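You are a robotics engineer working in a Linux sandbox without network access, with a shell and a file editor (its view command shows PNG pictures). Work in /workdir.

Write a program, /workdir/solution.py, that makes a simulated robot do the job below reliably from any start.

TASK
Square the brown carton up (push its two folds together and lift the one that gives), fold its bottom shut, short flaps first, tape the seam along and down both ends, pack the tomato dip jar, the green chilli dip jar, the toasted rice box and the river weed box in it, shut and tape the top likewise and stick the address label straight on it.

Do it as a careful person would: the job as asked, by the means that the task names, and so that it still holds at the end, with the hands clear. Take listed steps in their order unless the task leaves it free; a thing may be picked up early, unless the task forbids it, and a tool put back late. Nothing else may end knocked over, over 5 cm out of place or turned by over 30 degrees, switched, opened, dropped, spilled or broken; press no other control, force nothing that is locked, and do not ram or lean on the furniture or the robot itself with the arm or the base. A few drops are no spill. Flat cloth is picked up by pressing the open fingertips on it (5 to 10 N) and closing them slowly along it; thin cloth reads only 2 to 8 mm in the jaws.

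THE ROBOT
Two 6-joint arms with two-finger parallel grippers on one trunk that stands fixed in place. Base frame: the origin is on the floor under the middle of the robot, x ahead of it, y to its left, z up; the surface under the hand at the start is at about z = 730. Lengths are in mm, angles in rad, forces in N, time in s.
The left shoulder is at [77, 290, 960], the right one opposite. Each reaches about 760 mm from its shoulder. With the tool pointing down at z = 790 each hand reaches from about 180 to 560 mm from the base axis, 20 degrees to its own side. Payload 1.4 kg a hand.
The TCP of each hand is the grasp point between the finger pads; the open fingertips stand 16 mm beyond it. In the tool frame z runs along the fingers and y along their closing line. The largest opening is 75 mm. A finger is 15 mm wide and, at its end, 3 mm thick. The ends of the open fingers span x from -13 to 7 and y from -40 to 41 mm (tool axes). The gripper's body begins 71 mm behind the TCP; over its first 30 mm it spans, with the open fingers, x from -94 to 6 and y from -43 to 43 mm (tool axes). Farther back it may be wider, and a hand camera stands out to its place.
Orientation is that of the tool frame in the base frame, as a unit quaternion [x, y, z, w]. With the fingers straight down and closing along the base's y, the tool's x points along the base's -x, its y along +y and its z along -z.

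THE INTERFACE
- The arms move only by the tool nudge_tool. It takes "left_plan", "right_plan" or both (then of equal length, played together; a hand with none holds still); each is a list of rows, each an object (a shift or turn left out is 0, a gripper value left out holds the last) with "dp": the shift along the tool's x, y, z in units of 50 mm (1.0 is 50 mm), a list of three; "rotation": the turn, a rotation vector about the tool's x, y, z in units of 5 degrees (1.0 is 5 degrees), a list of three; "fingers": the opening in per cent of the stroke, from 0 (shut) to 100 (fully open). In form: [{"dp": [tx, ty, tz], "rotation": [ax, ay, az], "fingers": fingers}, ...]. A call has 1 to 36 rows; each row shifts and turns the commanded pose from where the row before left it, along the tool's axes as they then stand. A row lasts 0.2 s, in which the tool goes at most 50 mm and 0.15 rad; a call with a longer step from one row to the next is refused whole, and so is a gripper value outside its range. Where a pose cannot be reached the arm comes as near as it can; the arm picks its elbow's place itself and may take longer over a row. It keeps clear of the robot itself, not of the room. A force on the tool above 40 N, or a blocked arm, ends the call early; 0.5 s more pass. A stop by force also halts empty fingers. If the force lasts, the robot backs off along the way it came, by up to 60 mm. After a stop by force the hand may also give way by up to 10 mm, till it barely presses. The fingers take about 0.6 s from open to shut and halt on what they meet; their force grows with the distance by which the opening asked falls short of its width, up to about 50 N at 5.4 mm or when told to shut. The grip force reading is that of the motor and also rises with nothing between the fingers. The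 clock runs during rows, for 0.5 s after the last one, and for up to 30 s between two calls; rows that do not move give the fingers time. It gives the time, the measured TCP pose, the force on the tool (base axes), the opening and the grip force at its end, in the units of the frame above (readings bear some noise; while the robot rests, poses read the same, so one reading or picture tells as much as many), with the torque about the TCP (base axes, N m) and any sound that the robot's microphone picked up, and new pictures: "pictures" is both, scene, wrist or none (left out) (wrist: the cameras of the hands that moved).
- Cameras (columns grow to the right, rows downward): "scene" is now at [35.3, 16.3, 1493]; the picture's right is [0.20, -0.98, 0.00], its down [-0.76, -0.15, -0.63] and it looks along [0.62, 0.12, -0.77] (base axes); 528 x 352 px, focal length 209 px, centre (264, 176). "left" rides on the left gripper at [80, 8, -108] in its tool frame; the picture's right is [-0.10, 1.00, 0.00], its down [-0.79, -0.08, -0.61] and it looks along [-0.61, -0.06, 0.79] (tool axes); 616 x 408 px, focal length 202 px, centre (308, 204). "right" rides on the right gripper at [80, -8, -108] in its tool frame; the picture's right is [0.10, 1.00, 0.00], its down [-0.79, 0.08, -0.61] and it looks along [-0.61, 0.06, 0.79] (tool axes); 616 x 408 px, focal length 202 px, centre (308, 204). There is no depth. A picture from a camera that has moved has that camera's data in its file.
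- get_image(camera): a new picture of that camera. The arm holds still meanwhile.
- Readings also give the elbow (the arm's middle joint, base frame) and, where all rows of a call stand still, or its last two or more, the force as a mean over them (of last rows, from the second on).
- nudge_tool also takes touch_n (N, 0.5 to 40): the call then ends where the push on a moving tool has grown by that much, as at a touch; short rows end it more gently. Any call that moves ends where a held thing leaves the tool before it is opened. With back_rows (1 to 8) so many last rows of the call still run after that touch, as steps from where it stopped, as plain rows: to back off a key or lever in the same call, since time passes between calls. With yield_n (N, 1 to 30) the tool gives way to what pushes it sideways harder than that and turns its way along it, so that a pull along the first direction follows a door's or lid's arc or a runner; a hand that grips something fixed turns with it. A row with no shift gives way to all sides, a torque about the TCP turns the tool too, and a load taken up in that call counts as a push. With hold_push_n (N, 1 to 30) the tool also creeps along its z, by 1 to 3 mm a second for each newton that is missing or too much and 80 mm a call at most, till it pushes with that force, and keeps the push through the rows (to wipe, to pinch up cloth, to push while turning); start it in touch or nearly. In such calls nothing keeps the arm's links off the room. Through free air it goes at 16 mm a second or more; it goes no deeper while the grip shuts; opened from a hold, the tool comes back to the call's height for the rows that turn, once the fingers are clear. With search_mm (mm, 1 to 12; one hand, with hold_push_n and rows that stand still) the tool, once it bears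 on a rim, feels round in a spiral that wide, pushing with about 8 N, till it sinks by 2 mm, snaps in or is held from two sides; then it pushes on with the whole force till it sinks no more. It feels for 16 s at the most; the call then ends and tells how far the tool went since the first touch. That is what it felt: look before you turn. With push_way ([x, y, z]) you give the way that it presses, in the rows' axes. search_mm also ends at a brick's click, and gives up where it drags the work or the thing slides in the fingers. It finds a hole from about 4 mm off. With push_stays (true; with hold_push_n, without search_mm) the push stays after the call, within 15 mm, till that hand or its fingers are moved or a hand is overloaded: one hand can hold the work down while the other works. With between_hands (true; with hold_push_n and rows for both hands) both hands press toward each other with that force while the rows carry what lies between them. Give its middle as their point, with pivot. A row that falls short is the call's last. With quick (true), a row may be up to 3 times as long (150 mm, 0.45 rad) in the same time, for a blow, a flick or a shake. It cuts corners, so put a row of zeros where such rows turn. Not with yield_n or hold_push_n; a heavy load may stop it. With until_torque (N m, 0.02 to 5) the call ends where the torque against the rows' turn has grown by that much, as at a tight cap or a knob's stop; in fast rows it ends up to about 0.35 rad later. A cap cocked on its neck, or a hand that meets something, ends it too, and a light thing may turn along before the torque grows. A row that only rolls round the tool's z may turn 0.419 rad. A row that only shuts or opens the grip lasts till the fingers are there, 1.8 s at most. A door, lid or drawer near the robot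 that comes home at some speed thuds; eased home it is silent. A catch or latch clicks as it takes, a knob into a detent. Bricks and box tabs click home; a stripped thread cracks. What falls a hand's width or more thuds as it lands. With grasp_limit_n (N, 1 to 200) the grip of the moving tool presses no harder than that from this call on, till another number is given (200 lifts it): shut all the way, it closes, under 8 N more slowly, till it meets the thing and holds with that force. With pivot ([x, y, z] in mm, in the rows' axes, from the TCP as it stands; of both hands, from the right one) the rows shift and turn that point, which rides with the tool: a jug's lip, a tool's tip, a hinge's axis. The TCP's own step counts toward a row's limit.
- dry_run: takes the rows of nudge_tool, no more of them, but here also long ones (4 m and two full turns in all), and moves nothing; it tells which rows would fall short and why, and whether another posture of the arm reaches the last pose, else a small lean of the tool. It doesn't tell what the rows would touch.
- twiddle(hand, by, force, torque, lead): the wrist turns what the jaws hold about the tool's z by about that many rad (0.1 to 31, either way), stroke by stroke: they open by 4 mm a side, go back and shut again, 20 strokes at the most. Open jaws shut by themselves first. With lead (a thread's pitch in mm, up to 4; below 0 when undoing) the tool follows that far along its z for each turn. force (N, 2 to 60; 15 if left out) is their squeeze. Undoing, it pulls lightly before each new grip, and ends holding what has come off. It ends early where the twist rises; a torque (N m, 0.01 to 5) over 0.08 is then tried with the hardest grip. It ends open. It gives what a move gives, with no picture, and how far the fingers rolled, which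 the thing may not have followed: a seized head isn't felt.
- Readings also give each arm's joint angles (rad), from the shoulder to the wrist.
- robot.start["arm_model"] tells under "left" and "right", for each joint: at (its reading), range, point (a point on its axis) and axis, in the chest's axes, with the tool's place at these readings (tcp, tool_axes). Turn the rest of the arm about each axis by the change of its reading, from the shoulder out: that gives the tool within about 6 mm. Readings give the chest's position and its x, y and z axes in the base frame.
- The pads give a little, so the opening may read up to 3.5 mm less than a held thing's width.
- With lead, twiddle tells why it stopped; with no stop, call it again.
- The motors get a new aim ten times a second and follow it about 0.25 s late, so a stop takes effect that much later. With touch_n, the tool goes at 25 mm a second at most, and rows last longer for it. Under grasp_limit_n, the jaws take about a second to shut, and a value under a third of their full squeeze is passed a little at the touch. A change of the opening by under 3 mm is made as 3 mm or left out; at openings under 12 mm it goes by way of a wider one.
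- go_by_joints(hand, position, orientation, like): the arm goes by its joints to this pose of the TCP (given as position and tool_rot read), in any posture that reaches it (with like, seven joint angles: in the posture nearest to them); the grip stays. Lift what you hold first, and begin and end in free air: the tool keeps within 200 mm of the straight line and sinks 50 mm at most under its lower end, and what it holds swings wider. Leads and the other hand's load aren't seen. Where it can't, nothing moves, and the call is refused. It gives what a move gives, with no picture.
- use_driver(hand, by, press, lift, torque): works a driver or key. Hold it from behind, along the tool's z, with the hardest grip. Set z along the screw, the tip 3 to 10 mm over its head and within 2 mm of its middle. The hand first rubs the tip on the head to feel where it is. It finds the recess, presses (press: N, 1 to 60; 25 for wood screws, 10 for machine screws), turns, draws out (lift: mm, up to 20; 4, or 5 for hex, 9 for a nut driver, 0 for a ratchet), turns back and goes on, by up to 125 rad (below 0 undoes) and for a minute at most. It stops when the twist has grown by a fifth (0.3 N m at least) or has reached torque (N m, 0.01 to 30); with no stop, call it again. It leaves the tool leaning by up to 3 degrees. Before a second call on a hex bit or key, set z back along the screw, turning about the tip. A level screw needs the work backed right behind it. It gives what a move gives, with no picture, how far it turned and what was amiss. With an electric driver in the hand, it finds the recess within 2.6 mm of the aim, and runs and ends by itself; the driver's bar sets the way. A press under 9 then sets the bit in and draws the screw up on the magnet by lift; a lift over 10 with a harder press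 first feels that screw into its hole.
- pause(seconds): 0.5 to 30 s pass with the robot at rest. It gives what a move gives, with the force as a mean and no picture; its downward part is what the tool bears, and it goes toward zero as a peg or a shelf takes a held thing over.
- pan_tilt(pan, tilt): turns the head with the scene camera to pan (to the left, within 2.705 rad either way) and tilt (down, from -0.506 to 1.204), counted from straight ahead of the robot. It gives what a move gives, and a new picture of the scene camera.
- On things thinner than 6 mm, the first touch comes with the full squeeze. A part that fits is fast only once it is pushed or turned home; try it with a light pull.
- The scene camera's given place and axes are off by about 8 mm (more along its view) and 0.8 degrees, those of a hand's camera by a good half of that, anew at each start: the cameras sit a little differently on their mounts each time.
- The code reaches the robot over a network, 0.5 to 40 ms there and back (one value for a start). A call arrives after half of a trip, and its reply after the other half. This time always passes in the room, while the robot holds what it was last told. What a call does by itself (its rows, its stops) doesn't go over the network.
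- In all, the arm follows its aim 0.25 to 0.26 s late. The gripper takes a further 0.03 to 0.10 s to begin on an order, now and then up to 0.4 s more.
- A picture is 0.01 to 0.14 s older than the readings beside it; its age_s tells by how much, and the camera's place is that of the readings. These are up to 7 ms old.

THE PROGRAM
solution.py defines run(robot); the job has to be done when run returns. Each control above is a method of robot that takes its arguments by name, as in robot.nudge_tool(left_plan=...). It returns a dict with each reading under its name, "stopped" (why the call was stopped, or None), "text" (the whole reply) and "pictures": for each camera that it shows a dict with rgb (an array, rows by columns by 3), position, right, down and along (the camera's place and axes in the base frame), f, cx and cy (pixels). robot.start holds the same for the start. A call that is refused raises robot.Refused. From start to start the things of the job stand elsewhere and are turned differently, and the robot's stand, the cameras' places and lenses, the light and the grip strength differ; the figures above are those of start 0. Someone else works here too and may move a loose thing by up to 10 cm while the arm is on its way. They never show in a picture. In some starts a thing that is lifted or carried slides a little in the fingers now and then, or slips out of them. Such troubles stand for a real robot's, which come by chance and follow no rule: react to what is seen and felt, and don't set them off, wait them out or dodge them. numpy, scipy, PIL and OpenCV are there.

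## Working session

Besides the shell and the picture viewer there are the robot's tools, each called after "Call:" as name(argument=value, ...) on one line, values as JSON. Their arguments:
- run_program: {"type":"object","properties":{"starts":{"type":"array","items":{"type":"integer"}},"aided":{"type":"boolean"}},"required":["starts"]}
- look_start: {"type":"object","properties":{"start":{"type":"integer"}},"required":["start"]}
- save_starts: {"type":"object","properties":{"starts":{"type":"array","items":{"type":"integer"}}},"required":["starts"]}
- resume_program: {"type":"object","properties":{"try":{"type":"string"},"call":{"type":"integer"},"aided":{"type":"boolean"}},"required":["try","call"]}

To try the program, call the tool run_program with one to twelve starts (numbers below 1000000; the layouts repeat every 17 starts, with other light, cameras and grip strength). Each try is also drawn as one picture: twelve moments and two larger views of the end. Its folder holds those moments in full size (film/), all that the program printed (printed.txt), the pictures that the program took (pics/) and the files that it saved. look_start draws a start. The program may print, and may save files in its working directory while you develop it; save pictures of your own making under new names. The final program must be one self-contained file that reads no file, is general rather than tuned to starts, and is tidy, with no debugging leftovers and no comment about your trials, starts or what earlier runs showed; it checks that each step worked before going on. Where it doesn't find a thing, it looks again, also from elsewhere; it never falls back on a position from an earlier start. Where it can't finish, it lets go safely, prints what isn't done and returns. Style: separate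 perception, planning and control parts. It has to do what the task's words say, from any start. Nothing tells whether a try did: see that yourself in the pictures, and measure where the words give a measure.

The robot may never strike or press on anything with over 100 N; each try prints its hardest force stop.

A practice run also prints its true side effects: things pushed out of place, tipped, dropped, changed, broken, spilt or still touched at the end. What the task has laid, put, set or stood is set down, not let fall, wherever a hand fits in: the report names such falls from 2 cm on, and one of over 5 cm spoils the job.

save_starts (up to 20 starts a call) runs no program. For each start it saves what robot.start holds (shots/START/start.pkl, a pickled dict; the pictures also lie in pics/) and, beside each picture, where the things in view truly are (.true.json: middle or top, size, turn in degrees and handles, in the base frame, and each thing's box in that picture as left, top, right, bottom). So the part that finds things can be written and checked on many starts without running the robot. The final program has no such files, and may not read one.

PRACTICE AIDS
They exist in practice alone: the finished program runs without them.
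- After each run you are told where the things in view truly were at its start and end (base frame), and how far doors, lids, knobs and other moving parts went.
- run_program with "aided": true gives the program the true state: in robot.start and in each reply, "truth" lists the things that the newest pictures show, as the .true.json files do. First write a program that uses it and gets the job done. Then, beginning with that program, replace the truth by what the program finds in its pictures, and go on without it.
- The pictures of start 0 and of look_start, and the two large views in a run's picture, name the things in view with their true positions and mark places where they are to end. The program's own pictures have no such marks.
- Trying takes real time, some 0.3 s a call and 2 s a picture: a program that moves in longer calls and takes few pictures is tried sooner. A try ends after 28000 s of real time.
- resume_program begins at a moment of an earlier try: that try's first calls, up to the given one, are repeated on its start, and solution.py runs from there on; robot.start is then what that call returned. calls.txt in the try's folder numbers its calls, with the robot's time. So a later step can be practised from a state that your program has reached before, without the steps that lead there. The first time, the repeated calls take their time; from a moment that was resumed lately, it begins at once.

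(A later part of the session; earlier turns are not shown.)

```bash
cd /workdir && cat src/00*.py src/10_geometry.py
```

```text
import copy

import cv2
import numpy as np
from scipy.ndimage import find_objects, map_coordinates
from scipy.spatial.transform import Rotation

# ======================================================================
# Geometry: poses, the arm's kinematics and the shapes of the things
# ======================================================================

TABLE = 730.0
PLATE_FRONT, PLATE_TOP = 175.0, 896.0
X, Y, Z = np.eye(3)


class Trouble(Exception):
    """A step did not work."""


def vec(*values):
    return np.array(values, float)


def norm(v):
    return np.linalg.norm(v, axis=-1)


def unit(v):
    return np.asarray(v, float) / norm(v)[..., None]


def cross(a, b):
    return a[..., [1, 2, 0]] * b[..., [2, 0, 1]] - a[..., [2, 0, 1]] * b[..., [1, 2, 0]]


def apply(R, v):
    v = np.asarray(v, float)
    return v @ R.T if R.ndim == 2 else (R @ v[..., None])[..., 0]


def about(axis, radians):
    """Rotations about one of the three coordinate axes."""
    R = np.zeros(np.shape(radians) + (3, 3))
    i, j = (axis + 1) % 3, (axis + 2) % 3
    R[..., axis, axis] = 1
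    R[..., i, i] = R[..., j, j] = np.cos(radians)
    R[..., j, i] = np.sin(radians)
    R[..., i, j] = -R[..., j, i]
    return R


def rx(degrees):
    return about(0, np.radians(degrees))


def ry(degrees):
    return about(1, np.radians(degrees))


def rz(degrees):
    return about(2, np.radians(degrees))


def sin(degrees):
    return np.sin(np.radians(degrees))


def cos(degrees):
    return np.cos(np.radians(degrees))


def exp_rot(v):
    return Rotation.from_rotvec(np.reshape(v, (-1, 3))).as_matrix().reshape(np.shape(v) + (3,))


def log_rot(R):
    return Rotation.from_matrix(R).as_rotvec()


def wrap(degrees, period=360):
    return (degrees + period / 2) % period - period / 2


def heading(v):
    return np.degrees(np.arctan2(v[..., 1], v[..., 0]))


def axes(z, x):
    """The frame whose z is given and whose x is nearest to the given one."""
    z = unit(z)
    x = unit(x - z * (x * z).sum(-1, keepdims=True))
    return np.stack(np.broadcast_arrays(x, cross(z, x), z), -1)


def down(yaw=0, pitch=0, roll=0):
    """Fingers down, pitched forward, headed by yaw and rolled about themselves."""
    return rz(yaw) @ ry(-pitch) @ np.diag([-1.0, 1, -1]) @ rz(roll)


def grid(*ranges):
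    """All combinations of the values, as one flat array for each range."""
    return [g.ravel().astype(float) for g in np.meshgrid(*ranges, indexing="ij")]


class Pose:
    """A place and an orientation, or an array of them."""

    def __init__(self, p=(0, 0, 0), R=np.eye(3)):
        p, R = np.asarray(p, float), np.asarray(R, float)
        if p.shape[:-1] != R.shape[:-2]:
            shape = np.broadcast_shapes(p.shape[:-1], R.shape[:-2])
            p, R = np.broadcast_to(p, shape + (3,)), np.broadcast_to(R, shape + (3, 3))
        self.p, self.R = p, R

    @staticmethod
    def stack(poses, axis=0):
        return Pose(np.stack(np.broadcast_arrays(*[pose.p for pose in poses]), axis),
                    np.stack(np.broadcast_arrays(*[pose.R for pose in poses]), axis))

    def __mul__(self, other):
        return Pose(self(other.p), self.R @ other.R)

    def __call__(self, points):
        return apply(self.R, points) + self.p

    def __getitem__(self, index):
        return Pose(self.p[index], self.R[index])

    def __len__(self):
        return len(self.p)

    def inverse(self):
        R = np.swapaxes(self.R, -1, -2)
        return Pose(-apply(R, self.p), R)

    def local(self, points):
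        return apply(np.swapaxes(self.R, -1, -2), points - self.p)

    def moved(self, shift):
        return Pose(self.p + shift, self.R)

    def backed(self, distance):
        """Drawn back along its own z."""
        return self.moved(-distance * self.R[..., 2])

    def turned(self, R, centre):
        return Pose(centre + apply(R, self.p - centre), R @ self.R)

    def towards(self, other, part):
        part = np.asarray(part, float)[..., None]
        return Pose(self.p + (other.p - self.p) * part,
                    self.R @ exp_rot(log_rot(self.R.T @ other.R) * part))

    def gap(self, other):
        """Distance in mm and angle in radians to another pose."""
        cosine = ((self.R * other.R).sum((-1, -2)) - 1) / 2
        return norm(other.p - self.p), np.arccos(np.clip(cosine, -1, 1))


def twist(before, after):
    """The shift and the turn, in base axes, from one pose to another."""
    return np.concatenate([after.p - before.p, log_rot(after.R @ before.R.T)])


def twisted(pose, change):
    return Pose(pose.p + change[:3], exp_rot(change[3:6]) @ pose.R)


def on_table(x, y, yaw, height=0.0):
    return Pose(np.stack(np.broadcast_arrays(x, y, TABLE + height), -1), rz(yaw))


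FINGERTIP = vec(0, 0, 16)


def tip_pose(point, R, tip=FINGERTIP):
    """The tool pose that puts a point of the tool at a place."""
    return Pose(point - apply(R, tip), R)


class Chain:
    """An arm's kinematics as its motors tell them."""
    JOINTS = [0, 1, 3, 4, 5, 6]
    SHOULDER, UPPER, FORE, WRIST, HAND = 20.0, 264.0, vec(245, 0, 60), 74.0, vec(44, 0, 166.3)
    FOLDED_ELBOW = 2.55
    TOOL = np.array([[0.0, 0, 1], [0, 1, 0], [-1, 0, 0]])

    def __init__(self, name, model):
        self.side = 1 if name == "right" else -1
        self.base = vec(60, -300 * self.side, 960)
        self.low, self.high = np.array(model["range"])[self.JOINTS].T
        self.high[2] = min(self.high[2], self.FOLDED_ELBOW)

    def links(self, q):
        """The tool's pose, and a point and the direction of each joint's axis."""
        q = np.moveaxis(q, -1, 0)
        yaw = about(2, self.side * q[0])
        upper = yaw @ about(1, q[1])
        fore = upper @ about(1, q[2] - np.pi / 2)
        link = fore @ about(1, q[3])
        wrist = link @ about(2, self.side * (np.pi / 2 - q[4]))
        tool = wrist @ about(0, self.side * q[5]) @ self.TOOL
        points = self.base + np.cumsum(np.stack(
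            [0 * yaw[..., 0], self.SHOULDER * yaw[..., 0], self.UPPER * upper[..., 2],
             fore @ self.FORE, self.WRIST * link[..., 0], 0 * yaw[..., 0]], -2), -2)
        directions = np.stack([self.side * yaw[..., 2], yaw[..., 1], yaw[..., 1], yaw[..., 1],
                               -self.side * link[..., 2], self.side * wrist[..., 0]], -2)
        return Pose(points[..., 5, :] + tool @ self.HAND, tool), points, directions

    def forward(self, q):
        return self.links(q)[0]

    def inverse(self, pose):
        """Joint angles for poses, regardless of their ranges, and the reach that is to spare."""
        wrist = pose(-self.HAND) - self.base
        yaw = np.arctan2(wrist[..., 1], wrist[..., 0])
        R = about(2, -yaw) @ pose.R @ self.TOOL.T
        pitch = np.arctan2(-R[..., 2, 0], R[..., 0, 0])
        swing = np.arcsin(np.clip(R[..., 1, 0], -1, 1))
        roll = np.arctan2(-R[..., 1, 2], R[..., 1, 1])
        ahead = norm(wrist[..., :2]) - self.SHOULDER - self.WRIST * np.cos(pitch)
        up = wrist[..., 2] + self.WRIST * np.sin(pitch)
        span, fore = np.hypot(ahead, up), norm(self.FORE)
        bend = np.arccos(np.clip((span ** 2 - self.UPPER ** 2 - fore ** 2) / (2 * self.UPPER * fore), -1, 1))
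        shoulder = np.arctan2(ahead, up) - np.arctan2(fore * np.sin(bend), self.UPPER + fore * np.cos(bend))
        elbow = bend + np.arctan2(self.FORE[2], self.FORE[0])
        q = [self.side * yaw, shoulder, elbow, pitch - shoulder - elbow + np.pi / 2,
             np.pi / 2 - self.side * swing, self.side * roll]
        return np.stack(q, -1), self.UPPER + fore - span


class ArmModel:
    """The true arm: the chain with its calibration, its flex and its camera's mount."""
    STIFFNESS = vec(80, 80, 80, 10.5, 10.5, 10.5)
    FLEX = 0.15 / STIFFNESS
    GIVE = 1 / STIFFNESS + FLEX
    SAG = np.radians([0, 0.3, 0.4, 1.0, 1.0, 0])
    SPREAD = np.concatenate([np.radians([0.6, 0.5, 0.9, 3.5, 2.5, 1.3]), [20] * 3,
                             [3, 3, 6], np.radians([0.5] * 3)])

    def __init__(self, chain, mount):
        self.chain, self.given_mount = chain, mount
        self.calibration = np.zeros(15)

    def sag(self, q):
        tool, points, directions = self.chain.links(q)
        hand, forearm = tool((-40, 0, -110))[..., None, :], points[..., 2:4, :].mean(-2, keepdims=True)
        lever = -cross(directions, hand - points)[..., 2]
        lever[..., :3] -= cross(directions, forearm - points)[..., :3, 2]
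        return self.SAG * lever / 300

    def true_joints(self, q_read):
        return q_read + self.calibration[:6] + self.sag(q_read)

    def read_joints(self, q):
        return q - self.calibration[:6] - self.sag(q)

    def links(self, q):
        tool, points, directions = self.chain.links(q)
        shift = self.calibration[6:9]
        return tool.moved(shift), points + shift, directions

    def forward(self, q):
        return self.links(q)[0]

    def inverse(self, pose):
        """Joint angles for poses, and how far (rad) they stay within the arm's limits."""
        q, spare = self.chain.inverse(pose.moved(-self.calibration[6:9]))
        return q, np.minimum(self.margin(q), spare / 80)

    def margin(self, q):
        offset = self.calibration[:6]
        return np.minimum(q - self.chain.low - np.maximum(offset, 0),
                          self.chain.high + np.minimum(offset, 0) - q).min(-1)

    def torques(self, q, force, at=(0, 0, 0)):
        """Joint torques with which a point of the tool exerts a force."""
        tool, points, directions = self.links(q)
        return cross(directions, tool(at)[..., None, :] - points) @ np.asarray(force, float) / 1000

    def stiffness(self, q, at):
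        """Force per mm at a point of the tool."""
        levers = self.torques(q, np.eye(3), at)
        return np.linalg.inv(1000 * levers.T @ (levers * self.GIVE[:, None]))

    def mount(self, calibration=None):
        c = self.calibration if calibration is None else calibration
        return self.given_mount * Pose(c[9:12], exp_rot(c[12:15]))

    def camera(self, q_sagged, calibration):
        tool = self.chain.forward(q_sagged + calibration[:6]).moved(calibration[6:9])
        return tool * self.mount(calibration)


class Solid:
    """A box, or an upright cylinder, about the origin of its pose."""
    CORNERS = np.column_stack(grid((-1, 1), (-1, 1), (-1, 1)))

    def __init__(self, pose, size, cylinder=False):
        self.pose, self.half, self.cylinder = pose, vec(*size) / 2, cylinder

    def placed(self, pose):
        return Solid(pose * self.pose, 2 * self.half, self.cylinder)

    def distance(self, points):
        local = np.abs(self.pose.local(points))
        if self.cylinder:
            local[..., 0], local[..., 1] = np.hypot(local[..., 0], local[..., 1]), 0
        beyond = local - self.half
        return norm(np.maximum(beyond, 0)) + np.minimum(beyond.max(-1), 0)

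    def vertices(self):
        if self.cylinder:
            angle, z = grid(range(0, 360, 15), (-1, 1))
            return self.pose(np.column_stack([1.005 * cos(angle), 1.005 * sin(angle), z]) * self.half)
        return self.pose(self.CORNERS * self.half)

    def balls(self, spacing=30):
        """Balls (x, y, z, radius) that stand in for the solid while it is carried."""
        radius = min(self.half.min(), spacing / 2)
        points = np.column_stack(grid(*[np.linspace(radius - h, h - radius, 1 + int(np.ceil(
            2 * (h - radius) / spacing))) for h in self.half]))
        if self.cylinder:
            points[:, :2] *= np.minimum(1, (self.half[0] - radius) / (norm(points[:, :2]) + 1e-6))[:, None]
        return np.column_stack([self.pose(points), np.full(len(points), radius)])


class Thing:
    """A rigid thing: the solids that fill it, and those (marks) that show its paints."""
    PRINT = 0.0

    def __init__(self, name, shape, paints, marks=None, turns=range(0, 180, 15)):
        self.name, self.shape, self.paints, self.turns = name, shape, paints, turns
        self.marks, self.pose = marks or shape, on_table(0, 0, 0)

    def at(self, pose):
        other = copy.copy(self)
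        other.pose = pose
        return other

    def changed(self, change):
        return self.at(twisted(self.pose, change))

    def bodies(self):
        return [self.pose(mark.vertices()) for mark in self.marks]

    def solids(self):
        return [solid.placed(self.pose) for solid in self.shape]

    def balls(self, frame):
        """Balls that stand in for the thing, in the frame of the hand that carries it."""
        return np.vstack([solid.placed(frame.inverse()).balls(24) for solid in self.solids()])


class Jar(Thing):
    def __init__(self, name, paint):
        super().__init__(name, [Solid(Pose((0, 0, 33)), (52, 52, 66), True)], [paint],
                         [Solid(Pose((0, 0, 58.5)), (43.5, 43.5, 15), True)], turns=[0])


class Packet(Thing):
    """A small box. A white print, so many mm long, parts its paint."""
    PRINT = 50.0

    def __init__(self, name, paint, size):
        middle = Pose((0, 0, size[2] / 2))
        super().__init__(name, [Solid(middle, size)], [paint, "white"], [Solid(middle, vec(*size) - (1, 1.5, 1))])


GOODS = [Jar("tomato dip jar", "red"), Jar("green chilli dip jar", "green"),
         Packet("river weed box", "teal", (45, 85, 35)), Packet("toasted rice box", "yellow", (45, 75, 40))]


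class Label(Thing):
    """The address label. Its y runs along it, away from the end that overhangs the feeder."""
    WIDTH, LENGTH, FEEDER_TOP = 76.0, 114.0, 75.0

    def __init__(self):
        super().__init__("address label", [Solid(Pose(), (self.WIDTH + 1, self.LENGTH + 1, 0.2))], ["white"])
        self.pose = on_table(0, 0, 0, self.FEEDER_TOP)

    def feeder(self):
        return Solid(self.pose * Pose((0, 25, -self.FEEDER_TOP / 2)), (120, 118, self.FEEDER_TOP))


class Gun(Thing):
    """The tape gun. Its frame is under its middle as it lies, x toward its head."""
    ROLLER, ROLLER_RADIUS = vec(141, -50, 29), 12.0
    WEIGHT, BALANCE = 4.3, vec(30, -5, 25)
    ROLL, HANDLE = vec(38, 10, 29), vec(-86.5, -17, 29)

    def __init__(self):
        shape = [Solid(Pose(self.ROLL), (105, 105, 56), True), Solid(Pose(self.HANDLE), (134, 22, 36)),
                 Solid(Pose(self.ROLLER), (24, 24, 56), True), Solid(Pose((118, -26, 29), rz(-55)), (50, 20, 56)),
                 Solid(Pose((0, -3, 3)), (70, 50, 6))]
        marks = [Solid(Pose(self.ROLL + (0, 0, 25)), (73, 73, 1), True), Solid(Pose(self.HANDLE), (127.5, 17.5, 29.5))]
        super().__init__("tape gun", shape, ["red"], marks, turns=range(0, 360, 8))


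class Carton(Thing):
    """The carton. Its frame lies in the middle of the squared walls: x runs from the
    left wall to the right, y from the bottom to the top, z from front to back."""
    LENGTH, WIDTH, CARD, FLAP = 210.0, 150.0, 3.5, 75.0
    HINGE = {"front": 48.0, "right": 44.5, "back": 48.0, "left": 44.5}
    ENDS = {"bottom": -1, "top": 1}
    HALF = vec(LENGTH / 2 + CARD, 48 + CARD / 2, WIDTH / 2 + CARD)
    FLAT = 2.1

    def __init__(self, pose=on_table(0, 0, 0, HALF[2] + 2.2), shear=FLAT):
        self.name, self.paints, self.turns = "carton", ["card", "tape"], range(0, 180, 6)
        self.pose, self.shear = pose, shear
        self.flaps = {(wall, end): 0.0 for wall in self.HINGE for end in self.ENDS}

    def folded(self, flaps=(), shear=None):
        other = copy.copy(self)
        other.flaps, other.shear = {**self.flaps, **dict(flaps)}, self.shear if shear is None else shear
        return other

    def changed(self, change):
        """After the pose, a change may go on with the shear and the eight flaps."""
        other = super().changed(change)
        if len(change) == 6:
            return other
        return other.folded(zip(self.flaps, np.add(list(self.flaps.values()), change[7:])), self.shear + change[6])

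    def corners(self):
        """The four upright creases: front left, front right, back right, back left."""
        a, b = vec(-self.LENGTH / 2, 0, -self.WIDTH / 2), vec(self.LENGTH / 2, 0, -self.WIDTH / 2)
        side = self.WIDTH * vec(cos(self.shear), 0, sin(self.shear))
        return [a, b, b + side, a + side]

    def wall(self, name):
        """A wall's frame in the carton's: x along it, y up it, z inward. Also its length."""
        corners, i = self.corners(), list(self.HINGE).index(name)
        a, b = corners[i], corners[(i + 1) % 4]
        R = ry(-(0, self.shear, 180, self.shear + 180)[i])
        return Pose((a + b) / 2 - R[:, 2] * self.CARD / 2, R), norm(b - a)

    def hinge(self, name, end, angle=None):
        sign = self.ENDS[end]
        angle = self.flaps[name, end] if angle is None else angle
        return Pose((0, sign * self.HINGE[name], 0), np.diag([sign, sign, 1.0]) @ rx(angle))

    def flap(self, name, end, angle=None):
        """A flap's frame in the room: at its hinge, y out along it, z to its inner face."""
        return self.pose * self.wall(name)[0] * self.hinge(name, end, angle)

    def panels(self):
        """The twelve boards as solids in the carton's frame."""
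        panels = {}
        for name, hinge in self.HINGE.items():
            frame, length = self.wall(name)
            panels[name, "wall"] = Solid(frame, (length, 2 * hinge, self.CARD))
            for end in self.ENDS:
                panels[name, end] = Solid(frame * self.hinge(name, end) * Pose((0, self.FLAP / 2, 0)),
                                          (length - 2 * self.CARD, self.FLAP, self.CARD))
        return panels

    @property
    def shape(self):
        return list(self.panels().values())

    marks = shapecat: 'src/00*.py': No such file or directory
```

```bash
cd /workdir && cat src/20_perception.py src/25_finding.py
```

```text
# ======================================================================
# Perception: pictures, silhouettes and calibration
# ======================================================================

# The middle and the half width of each paint, in log(red / green) and log(blue / green).
PAINTS = {"table": (-0.20, -0.15, 0.12, 0.11), "card": (0.24, -0.40, 0.16, 0.27),
          "tape": (0.48, -0.90, 0.19, 0.36), "red": (1.15, -0.12, 0.50, 0.30),
          "green": (-0.65, -0.55, 0.35, 0.24), "yellow": (0.16, -1.10, 0.15, 0.48),
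          "teal": (-0.90, 0.00, 0.46, 0.17), "white": (0.00, -0.04, 0.13, 0.16)}


class View:
    """One picture, with the camera's pose (x right, y down, z ahead)."""

    def __init__(self, name, picture):
        self.name, self.rgb = name, np.asarray(picture["rgb"])
        self.f, self.centre = picture["f"], vec(picture["cx"], picture["cy"])
        R = np.array([picture["right"], picture["down"], picture["along"]], float).T
        self.given = Pose(picture["position"], Rotation.from_matrix(R).as_matrix())
        self.pose, self.q, self.opening = self.given, None, None
        self.cast, self.table_level = np.zeros(2), 135.0
        self.blockers = np.zeros((0, 4))
        self.cache = {}

    def project(self, points, pose=None):
        local = (pose or self.pose).local(points)
        depth = local[..., 2]
        return local[..., :2] / np.maximum(depth, 8)[..., None] * self.f + self.centre, depth

    def at_height(self, pixels, z):
        flat = (np.asarray(pixels, float) - self.centre) / self.f
        rays = np.concatenate([flat, np.ones_like(flat[..., :1])], -1) @ self.pose.R.T
        return self.pose.p + rays * ((z - self.pose.p[2]) / np.minimum(rays[..., 2:], -1e-3))

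    @staticmethod
    def sample(image, pixels, outside=np.nan):
        return map_coordinates(image, [pixels[..., 1] - 0.5, pixels[..., 0] - 0.5], order=1, cval=outside)

    def colours(self):
        if "colours" not in self.cache:
            self.cache["colours"] = cv2.GaussianBlur(self.rgb.astype(np.float32), (0, 0), 0.6)
        return self.cache["colours"]

    def chroma(self):
        logs = np.log(self.colours() + 4)
        return logs[..., [0, 2]] - logs[..., 1:2] - self.cast

    def likeness(self, *paints):
        """For each pixel, from 0 to 1, how much it looks like one of the paints."""
        for paint in set(paints) - set(self.cache):
            off = (((self.chroma() - PAINTS[paint][:2]) / PAINTS[paint][2:]) ** 2).sum(-1)
            self.cache[paint] = (1 / (1 + off ** 3)).astype(np.float32)
            if paint == "white":
                self.cache[paint] *= np.clip(self.colours()[..., 1] / self.table_level * 3 - 2.2, 0, 1)
        return np.maximum.reduce([self.cache[paint] for paint in paints])

    def balance(self):
        """The camera's colour cast and its brightness, as the green table shows them."""
        chroma, level = self.chroma() - PAINTS["table"][:2], self.colours()[..., 1]
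        cast = np.zeros(2)
        for width in (0.13, 0.08, 0.06):
            table = (norm(chroma - cast) < width) & (level > 60)
            if table.sum() < 400:
                return self.cast, self.table_level
            cast = np.median(chroma[table], 0)
        return self.cast + cast, float(np.median(level[table]))

    def sees(self, points, border=4):
        """Whether points lie in the picture with no part of the robot before them."""
        pixels, depth = self.project(points)
        free = (depth > 25) & (np.abs(pixels - self.centre) < self.centre - border).all(-1)
        rays, balls = points - self.pose.p, self.blockers[:, :3] - self.pose.p
        free &= self.pose.p[0] + rays[..., 0] * np.clip(
            (self.pose.p[2] - PLATE_TOP) / np.maximum(-rays[..., 2], 1), 0, 1) > PLATE_FRONT + 4
        along = unit(rays) @ balls.T
        aside = np.sqrt(np.maximum((balls ** 2).sum(1) - along ** 2, 0))
        hidden = (aside < self.blockers[:, 3] + 2) & (along > 0) & (along < norm(rays)[..., None] + 5)
        return free & ~hidden[..., norm(balls) > self.blockers[:, 3] + 15].any(-1)

    def share(self, points, *paints):
        """The part of some points that shows a paint, and the part of them that is in sight."""
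        seen = self.sees(points)
        values = self.sample(self.likeness(*paints), self.project(points[seen])[0], 0)
        return (float((values > 0.5).mean()) if seen.any() else 0.0), float(seen.mean())


def derivative(function, values, h=1e-4):
    """The derivatives of an array function, one for each value along the first axis."""
    at = function(values)
    return np.array([(function(values + h * e) - at) / h for e in np.eye(len(values))]).reshape(-1, *at.shape)


class Sighting:
    """The outer silhouette of some convex bodies in one view, and the edges found near it."""

    def __init__(self, view, pose, bodies, paints, reach):
        self.view, self.pose = view, pose
        self.trace(bodies)
        self.pixels, depth = view.project(self.points, pose)
        self.scale = view.f / np.maximum(depth, 25)
        self.shifts, self.found = np.zeros(len(depth)), np.zeros(len(depth), bool)
        self.good = self.found
        if len(depth):
            self.seek(paints, np.clip(reach * np.median(self.scale), 2, 45))

    def trace(self, bodies):
        """Set points along the silhouette; each is a blend of two of the bodies' vertices."""
        vertices = np.vstack(bodies)
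        pixels, depth = self.view.project(vertices, self.pose)
        ends, owners = [], []
        for k, first in enumerate(np.cumsum([0] + [len(body) for body in bodies[:-1]])):
            hull = first + cv2.convexHull(np.float32(pixels[first:first + len(bodies[k])]), returnPoints=False)[:, 0]
            ends += zip(hull, np.roll(hull, -1))
            owners += [k] * len(hull)
        (a, b), owners = np.array(ends).T, np.array(owners)
        length = norm(pixels[b] - pixels[a]) + 1e-9
        normals = (pixels[b] - pixels[a])[:, ::-1] * (1, -1) / length[:, None]
        step = 2.5 if self.view.name == "scene" else 5.0
        counts = np.minimum(length / step + 0.75, 60).astype(int) * (np.minimum(depth[a], depth[b]) > 8)
        edge = np.repeat(np.arange(len(a)), counts)
        part = (np.arange(len(edge)) - np.repeat(np.cumsum(counts) - counts, counts) + 0.5) / counts[edge]
        blend = np.eye(len(vertices))[a[edge]] * (1 - part[:, None]) + np.eye(len(vertices))[b[edge]] * part[:, None]
        points = blend @ vertices
        outside = self.view.project(points, self.pose)[0] + 2.5 * normals[edge]
        beyond = outside @ normals.T - (pixels[a] * normals).sum(1)
        covered = (np.maximum.reduceat(beyond, np.unique(owners, return_index=True)[1], 1) < 1).any(1)
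        keep = ~covered & self.view.sees(points)
        self.blend, self.points, self.normals = blend[keep], points[keep], normals[edge][keep]

    def seek(self, paints, reach):
        """Find across the silhouette where the paint ends, then the exact place of that edge."""
        offsets = np.arange(-round(reach) - 2, round(reach) + 2.1, 0.5)
        line = self.pixels[:, None] + offsets[:, None] * self.normals[:, None]
        profile = self.view.sample(self.view.likeness(*paints), line)
        steps = np.nan_to_num(profile[:, :-8] + profile[:, 2:-6] - profile[:, 6:-2] - profile[:, 8:]) / 2
        best = np.argmax(steps - 0.2 * np.abs(offsets[4:-4]) / reach, 1)
        rows, window = np.arange(len(best))[:, None], best[:, None] + np.arange(9)
        colours = np.stack([self.view.sample(channel, line[rows, window], 0)
                            for channel in np.moveaxis(self.view.colours(), -1, 0)], -1)
        contrast = colours[:, :1] - colours[:, -1:]
        cover = ((colours - colours[:, -1:]) * contrast).sum(-1) / ((contrast ** 2).sum(-1) + 1e-3)
        self.shifts = offsets[best] + 0.5 * (np.clip(cover, -0.2, 1.2).sum(1) - 0.5)
        self.found = steps[rows[:, 0], best] > 0.4

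    def gradients(self, pose, points):
        """How each point's picture moves outward as the point moves in the room."""
        local = pose.local(points)
        depth = np.maximum(local[:, 2:], 8)
        along = -(self.normals * local[:, :2]).sum(1, keepdims=True) / depth
        return np.hstack([self.normals, along]) * self.view.f / depth @ pose.R.T

    def by_camera(self, pose, points):
        """The same for the camera's shift and turn, both in base axes."""
        gradients = self.gradients(pose, points)
        return np.hstack([-gradients, -cross(points - pose.p, gradients)])


def leeway(shift, turn, lift=0.2, tilt=0.1):
    """How far a thing's pose may be off: in mm and degrees, along the table and off it."""
    return vec(shift, shift, lift, *np.radians([tilt, tilt, turn]))


class Fit:
    """A thing, changed till its silhouette lies on the edges in some views.

    The spread tells how far each of its values may be off, and the reach how far (mm)
    edges are sought at first. Each view's camera may give a little, too."""
    VIEW_SPREAD = leeway(1.0, 0.2, 1.0, 0.2)

    def __init__(self, views, thing, spread, reach, view_spread=VIEW_SPREAD):
        count = len(spread)
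        prior = np.diag(1 / np.concatenate([spread, *[view_spread] * len(views)]) ** 2)
        x = np.zeros(len(prior))
        for reach in [*np.geomspace(reach, 4, 2 + int(3 * np.log(reach / 4))), 4]:
            bodies = thing.changed(x[:count]).bodies()
            motions = derivative(lambda change: np.vstack(thing.changed(change).bodies()), x[:count])
            self.sightings, J = [], []
            for i, view in enumerate(views):
                own = slice(count + 6 * i, count + 6 * i + 6)
                sighting = Sighting(view, twisted(view.pose, x[own]), bodies, thing.paints, reach)
                rows = np.zeros((len(sighting.points), len(x)))
                rows[:, :count] = (sighting.blend @ motions * sighting.gradients(
                    sighting.pose, sighting.points)).sum(-1).T
                rows[:, own] = sighting.by_camera(sighting.pose, sighting.points)
                self.sightings.append(sighting)
                J.append(rows)
            x, errors, self.information = self.solve(x, np.vstack(J), prior, reach)
        self.change, self.cameras = x[:count], x[count:].reshape(-1, 6)
        self.thing = thing.changed(self.change)
        for sighting, own in zip(self.sightings, np.split(errors, np.cumsum([len(rows) for rows in J]))):
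            sighting.good = sighting.found & (np.abs(own) < 1 + 1.2 * sighting.scale)
        self.count = sum(sighting.good.sum() for sighting in self.sightings)
        self.quality = self.count / (len(errors) + 3)

    def solve(self, x, J, prior, reach):
        shifts, found, scale = (np.concatenate([getattr(sighting, name) for sighting in self.sightings])
                                for name in ("shifts", "found", "scale"))
        width = 0.4 + scale * reach / 6
        step = np.zeros(len(x))
        for loose in (4, 2, 1, 1):
            weights = found / (1 + ((J @ step - shifts) / (loose * width)) ** 2) ** 1.5 / (2 * width ** 2)
            information = J.T @ (J * weights[:, None]) + prior
            step = np.linalg.solve(information, J.T @ (weights * shifts) - prior @ x)
        return x + step, J @ step - shifts, information

    def doubt(self):
        """How far each value may still be off."""
        return np.sqrt(np.diag(np.linalg.inv(self.information)))[:len(self.change)]


def shut_fingertip(view, guess):
    """The pixel of the shut fingers' tip, or None."""
    left, top = guess.astype(int) - (22, 22)
    patch = view.rgb[top:top + 56, left:left + 45].astype(np.float32).max(2)
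    finger = np.percentile(patch[-6:], 15)
    ground = np.median(patch[:12])
    if ground < finger + 50 or np.percentile(patch[:8], 2) < (ground + finger) / 2:
        return None
    cover = np.clip((ground - patch) / (ground - finger), 0, 1)
    labels = cv2.connectedComponents((cover > 0.5).astype(np.uint8))[1]
    blob = labels == labels[-1, np.argmax(cv2.blur(cover, (9, 1))[-1])]
    row = np.argmax(blob.any(1))
    if not 6 < row < 42 or blob[row + 8].sum() > 16:
        return None
    columns = np.nonzero(blob[row + 1:row + 7])[1]
    column = int(round(columns.mean()))
    return vec(left + columns.mean() + 0.5, top + row + 2 - cover[row - 2:row + 2, column].sum())


class Calibration:
    """Fits both arms' errors and all cameras' mounts to views of things on the table."""
    SCENE_SPREAD = leeway(6, 0.8, 14, 0.8)
    SEEN_TIP = vec(5.0, 0, 16)
    HOME = vec(0, 0.45, 1.45, 1.25, 1.57, 0)
    PARTS = {"left": slice(0, 15), "right": slice(15, 30), "scene": slice(30, 36)}

    def __init__(self, models):
        self.models, self.scene = models, np.zeros(6)

    def camera(self, view, values=None):
        if view.name == "scene":
            values = self.scene if values is None else values
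            return view.given * Pose(values[:3], exp_rot(values[3:]))
        model = self.models[view.name]
        return model.camera(view.q, model.calibration if values is None else values)

    def place(self, view):
        """Give a view its calibrated pose; a hand in its own picture moves with it."""
        pose = self.camera(view)
        if view.name != "scene":
            view.blockers[:, :3] = (pose * view.pose.inverse())(view.blockers[:, :3])
        view.pose = pose

    def fit(self, views, things, doubt):
        """Calibrate cameras that may be off by doubt (mm) and put the things right.

        Returns the views that were of use."""
        matches = []
        for view in views:
            fits = [Fit([view], thing, leeway(min(doubt, 4), 1), 2.5 * doubt + 4, leeway(doubt, doubt / 4, doubt, doubt / 4))
                    for thing in things]
            found = [(k, fit.sightings[0], fit.thing.pose.local(fit.sightings[0].points))
                     for k, fit in enumerate(fits) if fit.count > 12 and fit.quality > 0.6]
            matches += [(view, found)] * bool(found)
        tips = {hand: [shut_fingertip(view, view.project(self.SEEN_TIP, model.given_mount)[0])
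                       for view in views if view.name == hand and view.opening < 1]
                for hand, model in self.models.items()}
        x = np.concatenate([*[model.calibration for model in self.models.values()], self.scene])
        for _ in range(4):
            step = self.step(x, [thing.pose for thing in things], matches, tips)
            x -= step[:36]
            for thing, (dx, dy, turn) in zip(things, step[36:].reshape(-1, 3)):
                thing.pose = twisted(thing.pose, -vec(dx, dy, 0, 0, 0, turn))
        for hand, model in self.models.items():
            model.calibration = x[self.PARTS[hand]].copy()
        self.scene = x[self.PARTS["scene"]].copy()
        for view in views:
            self.place(view)
        return [view for view, _ in matches]

    def step(self, x, poses, matches, tips):
        spread = np.concatenate([ArmModel.SPREAD, ArmModel.SPREAD, self.SCENE_SPREAD])
        H = np.diag(1 / np.concatenate([spread, [100, 100, 0.5] * len(poses)]) ** 2)
        g = np.concatenate([x / spread ** 2, np.zeros(3 * len(poses))])
        for view, found in matches:
            part, rows = self.PARTS[view.name], []
            pose = self.camera(view, x[part])
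            by_values = derivative(lambda values: twist(pose, self.camera(view, values)), x[part]).T
            for k, sighting, local in found:
                points = poses[k](local)
                errors = ((view.project(points, pose)[0] - sighting.pixels) * sighting.normals).sum(1) - sighting.shifts
                gradients, by_camera = sighting.gradients(pose, points), sighting.by_camera(pose, points)
                J = np.zeros((len(points), len(g)))
                J[:, part] = by_camera @ by_values
                J[:, 36 + 3 * k:39 + 3 * k] = np.column_stack([gradients[:, :2], cross(points - poses[k].p, gradients)[:, 2]])
                rows.append((np.column_stack([by_camera * Fit.VIEW_SPREAD, errors, J])
                             / (0.7 + sighting.scale[:, None]))[sighting.good])
            noise, errors, J = np.split(np.vstack(rows), [6, 7], 1)
            both = np.hstack([errors, J])
            both = both.T @ (both - noise @ np.linalg.solve(noise.T @ noise + np.eye(6), noise.T @ both))
            both /= 1 + max(0, both[0, 0] / len(errors) - 0.3)
            H += both[1:, 1:]
            g += both[1:, 0]
        for hand, model in self.models.items():
            part = self.PARTS[hand]
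            found = [tip for tip in tips[hand] if tip is not None]
            view = next((view for view, _ in matches if view.name == hand), None)

            def extra(values):
                shift = model.chain.forward(self.HOME + values[:6]).p - model.chain.forward(self.HOME).p
                errors = (shift + values[6:9]) / 5
                if view is None or len(found) < 2:
                    return errors
                pixel = view.project(self.SEEN_TIP, model.mount(values))[0]
                return np.concatenate([errors, (pixel - np.median(found, 0)) / 0.7])
            J = derivative(extra, x[part]).T
            H[part, part] += J.T @ J
            g[part] += J.T @ extra(x[part])
        return np.linalg.solve(H, g)


# ======================================================================
# Perception: finding the table and the things on it
# ======================================================================

class Table:
    """The green table and what bounds it. Its x points to the wall, its y to the left."""

    def __init__(self, view):
        x, y = np.meshgrid(np.arange(0, 1250, 4.0), np.arange(-1000, 700, 4.0), indexing="ij")
        points = np.stack([x, y, 0 * x + TABLE], -1)
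        pixels = view.project(points)[0]
        green, white = (view.sample(view.likeness(paint), pixels, 0) > 0.5 for paint in ("table", "white"))
        green = cv2.morphologyEx(green.astype(np.uint8), cv2.MORPH_OPEN, np.ones((3, 3)))
        labels = cv2.connectedComponents(cv2.dilate(green, np.ones((7, 7))))[1] * green
        if not green.any():
            raise Trouble("the table is not in sight")
        top = points[labels == np.argmax(np.bincount(labels[labels > 0])), :2]
        middle, size, angle = cv2.minAreaRect(np.float32(top))
        yaw = wrap(angle + 90 * (size[0] > size[1]), 180)
        self.pose, self.half = on_table(*middle, yaw), vec(min(size), max(size)) / 2
        if not (200 < self.half[0] and self.half[1] < 600):
            raise Trouble("the table is not wholly in sight")
        self.leaflet = self.find_leaflet(self.pose.local(points), white)

    def find_leaflet(self, local, white):
        """The pose of the foot of the instruction sheet that leans at the back, and its width."""
        white = white & (np.abs(local[..., :2]) < self.half - 10).all(-1)
        labels = cv2.connectedComponents(cv2.morphologyEx(white.astype(np.uint8), cv2.MORPH_CLOSE, np.ones((3, 3))))[1]
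        blobs = [local[labels == k] for k in range(1, labels.max() + 1)]
        sheet = max(blobs, key=lambda blob: np.ptp(blob[:, 1]), default=np.zeros((1, 3)))
        if np.ptp(sheet[:, 1]) < 250:
            return self.pose * Pose((self.half[0] - 200, 0, 0)), 2 * self.half[1]
        front = np.percentile(sheet[:, 0], 1)
        foot = sheet[sheet[:, 0] < front + 35, 1]
        return self.pose * Pose((front, (foot.min() + foot.max()) / 2, 0)), np.ptp(foot)

    def inset(self, points):
        """How far points lie within the table's edges."""
        return (self.half - np.abs(self.pose.local(points)[..., :2])).min(-1)

    def solids(self):
        """The wall, the leaflet, and room for whatever stands on the table to the left."""
        (depth, width), (foot, span) = self.half, self.leaflet
        return [Solid(self.pose * Pose((depth + 100, 0, 300)), (200, 2400, 800)),
                Solid(foot * Pose(vec(0, 0, 0), ry(26)) * Pose((30, 0, 150)), (64, span + 10, 304)),
                Solid(self.pose * Pose((0, width + 335, 0)), (2 * depth, 600, 80)),
                Solid(self.pose * Pose((130, width + 580, 0)), (2 * depth - 200, 600, 440))]


def silhouette(view, bodies):
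    mask = np.zeros(view.rgb.shape[:2], np.uint8)
    for body in bodies:
        hull = cv2.convexHull(np.int32(np.clip(16 * (view.project(body)[0] - 0.5), -1e6, 1e6)))
        cv2.fillConvexPoly(mask, hull, 1, shift=4)
    return mask > 0


def blobs(view, paint, gap):
    """The convex patches of a paint; parts that are under gap pixels apart count as one."""
    painted = cv2.morphologyEx(np.uint8(view.likeness(paint) > 0.5), cv2.MORPH_OPEN, np.ones((2, 2)), anchor=(0, 0))
    labels = cv2.connectedComponents(cv2.dilate(painted, np.ones((gap, gap))))[1]
    filled = np.zeros_like(labels)
    for k, window in sorted(enumerate(find_objects(labels), 1), key=lambda item: -labels[item[1]].size):
        points = cv2.findNonZero(np.uint8(labels[window] == k) & painted[window])
        cv2.fillConvexPoly(filled, cv2.convexHull(points + (window[1].start, window[0].start)), k)
    return filled


def search(view, thing, allowed, turns=None):
    """Seek a thing anywhere on the table, resting as it did. Returns the best fit, or None."""
    bodies = thing.bodies()
    anchor = (np.vstack(bodies) if isinstance(thing, Carton) else bodies[0]).mean(0)
    area = cv2.contourArea(cv2.convexHull(np.float32(np.vstack(bodies)[:, :2])))
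    labels = blobs(view, thing.paints[0], 1 + int(thing.PRINT * view.f / (view.pose.p[2] - anchor[2] + 60)))
    sizes, guesses = np.bincount(labels.ravel()), []
    for k in np.nonzero(sizes[1:] > 15)[0] + 1:
        place = view.at_height(np.argwhere(labels == k).mean(0)[::-1], anchor[2])
        if not (0.15 < sizes[k] * (norm(place - view.pose.p) / view.f) ** 2 / area < 8 and allowed(place)):
            continue
        for turn in thing.turns if turns is None else turns:
            mask = silhouette(view, [(body - anchor) @ rz(turn).T + place for body in bodies])
            touched = np.unique(labels[mask])
            overlap = (mask & (labels > 0)).sum() / (mask.sum() + sizes[touched[touched > 0]].sum() + 1)
            guesses.append((overlap, thing.pose.turned(rz(turn), anchor).moved(place - anchor)))
    guesses.sort(key=lambda guess: -guess[0])
    fits = [Fit([view], thing.at(pose), leeway(15, 12), 30 if area > 2e4 else 14)
            for overlap, pose in guesses[:4] if overlap > max(0.15, 0.7 * guesses[0][0])]
    fits = [fit for fit in fits if fit.quality > 0.45 and fit.count > 7 and allowed(fit.thing.pose.p)]
    return max(fits, key=lambda fit: fit.quality, default=None)


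def right_way_round(view, carton):
    """The flat carton, turned so that the slits between its flaps lie where they are seen."""
    def darkness(guess):
        x, y = np.meshgrid(np.arange(33, 58, 2.0), [-110, -95, -80, -65, 65, 80, 95, 110])
        points = guess.pose(np.stack([x, y, 0 * x + 10 - Carton.HALF[2]], -1))
        level = view.sample(view.colours()[..., 0], view.project(points)[0])
        return np.nanmedian(1 - level.min(1) / level.max(1))
    other = carton.at(carton.pose.turned(rz(180), carton.pose((Carton.WIDTH / 2, 0, 0))))
    return max((carton, other), key=darkness)
```

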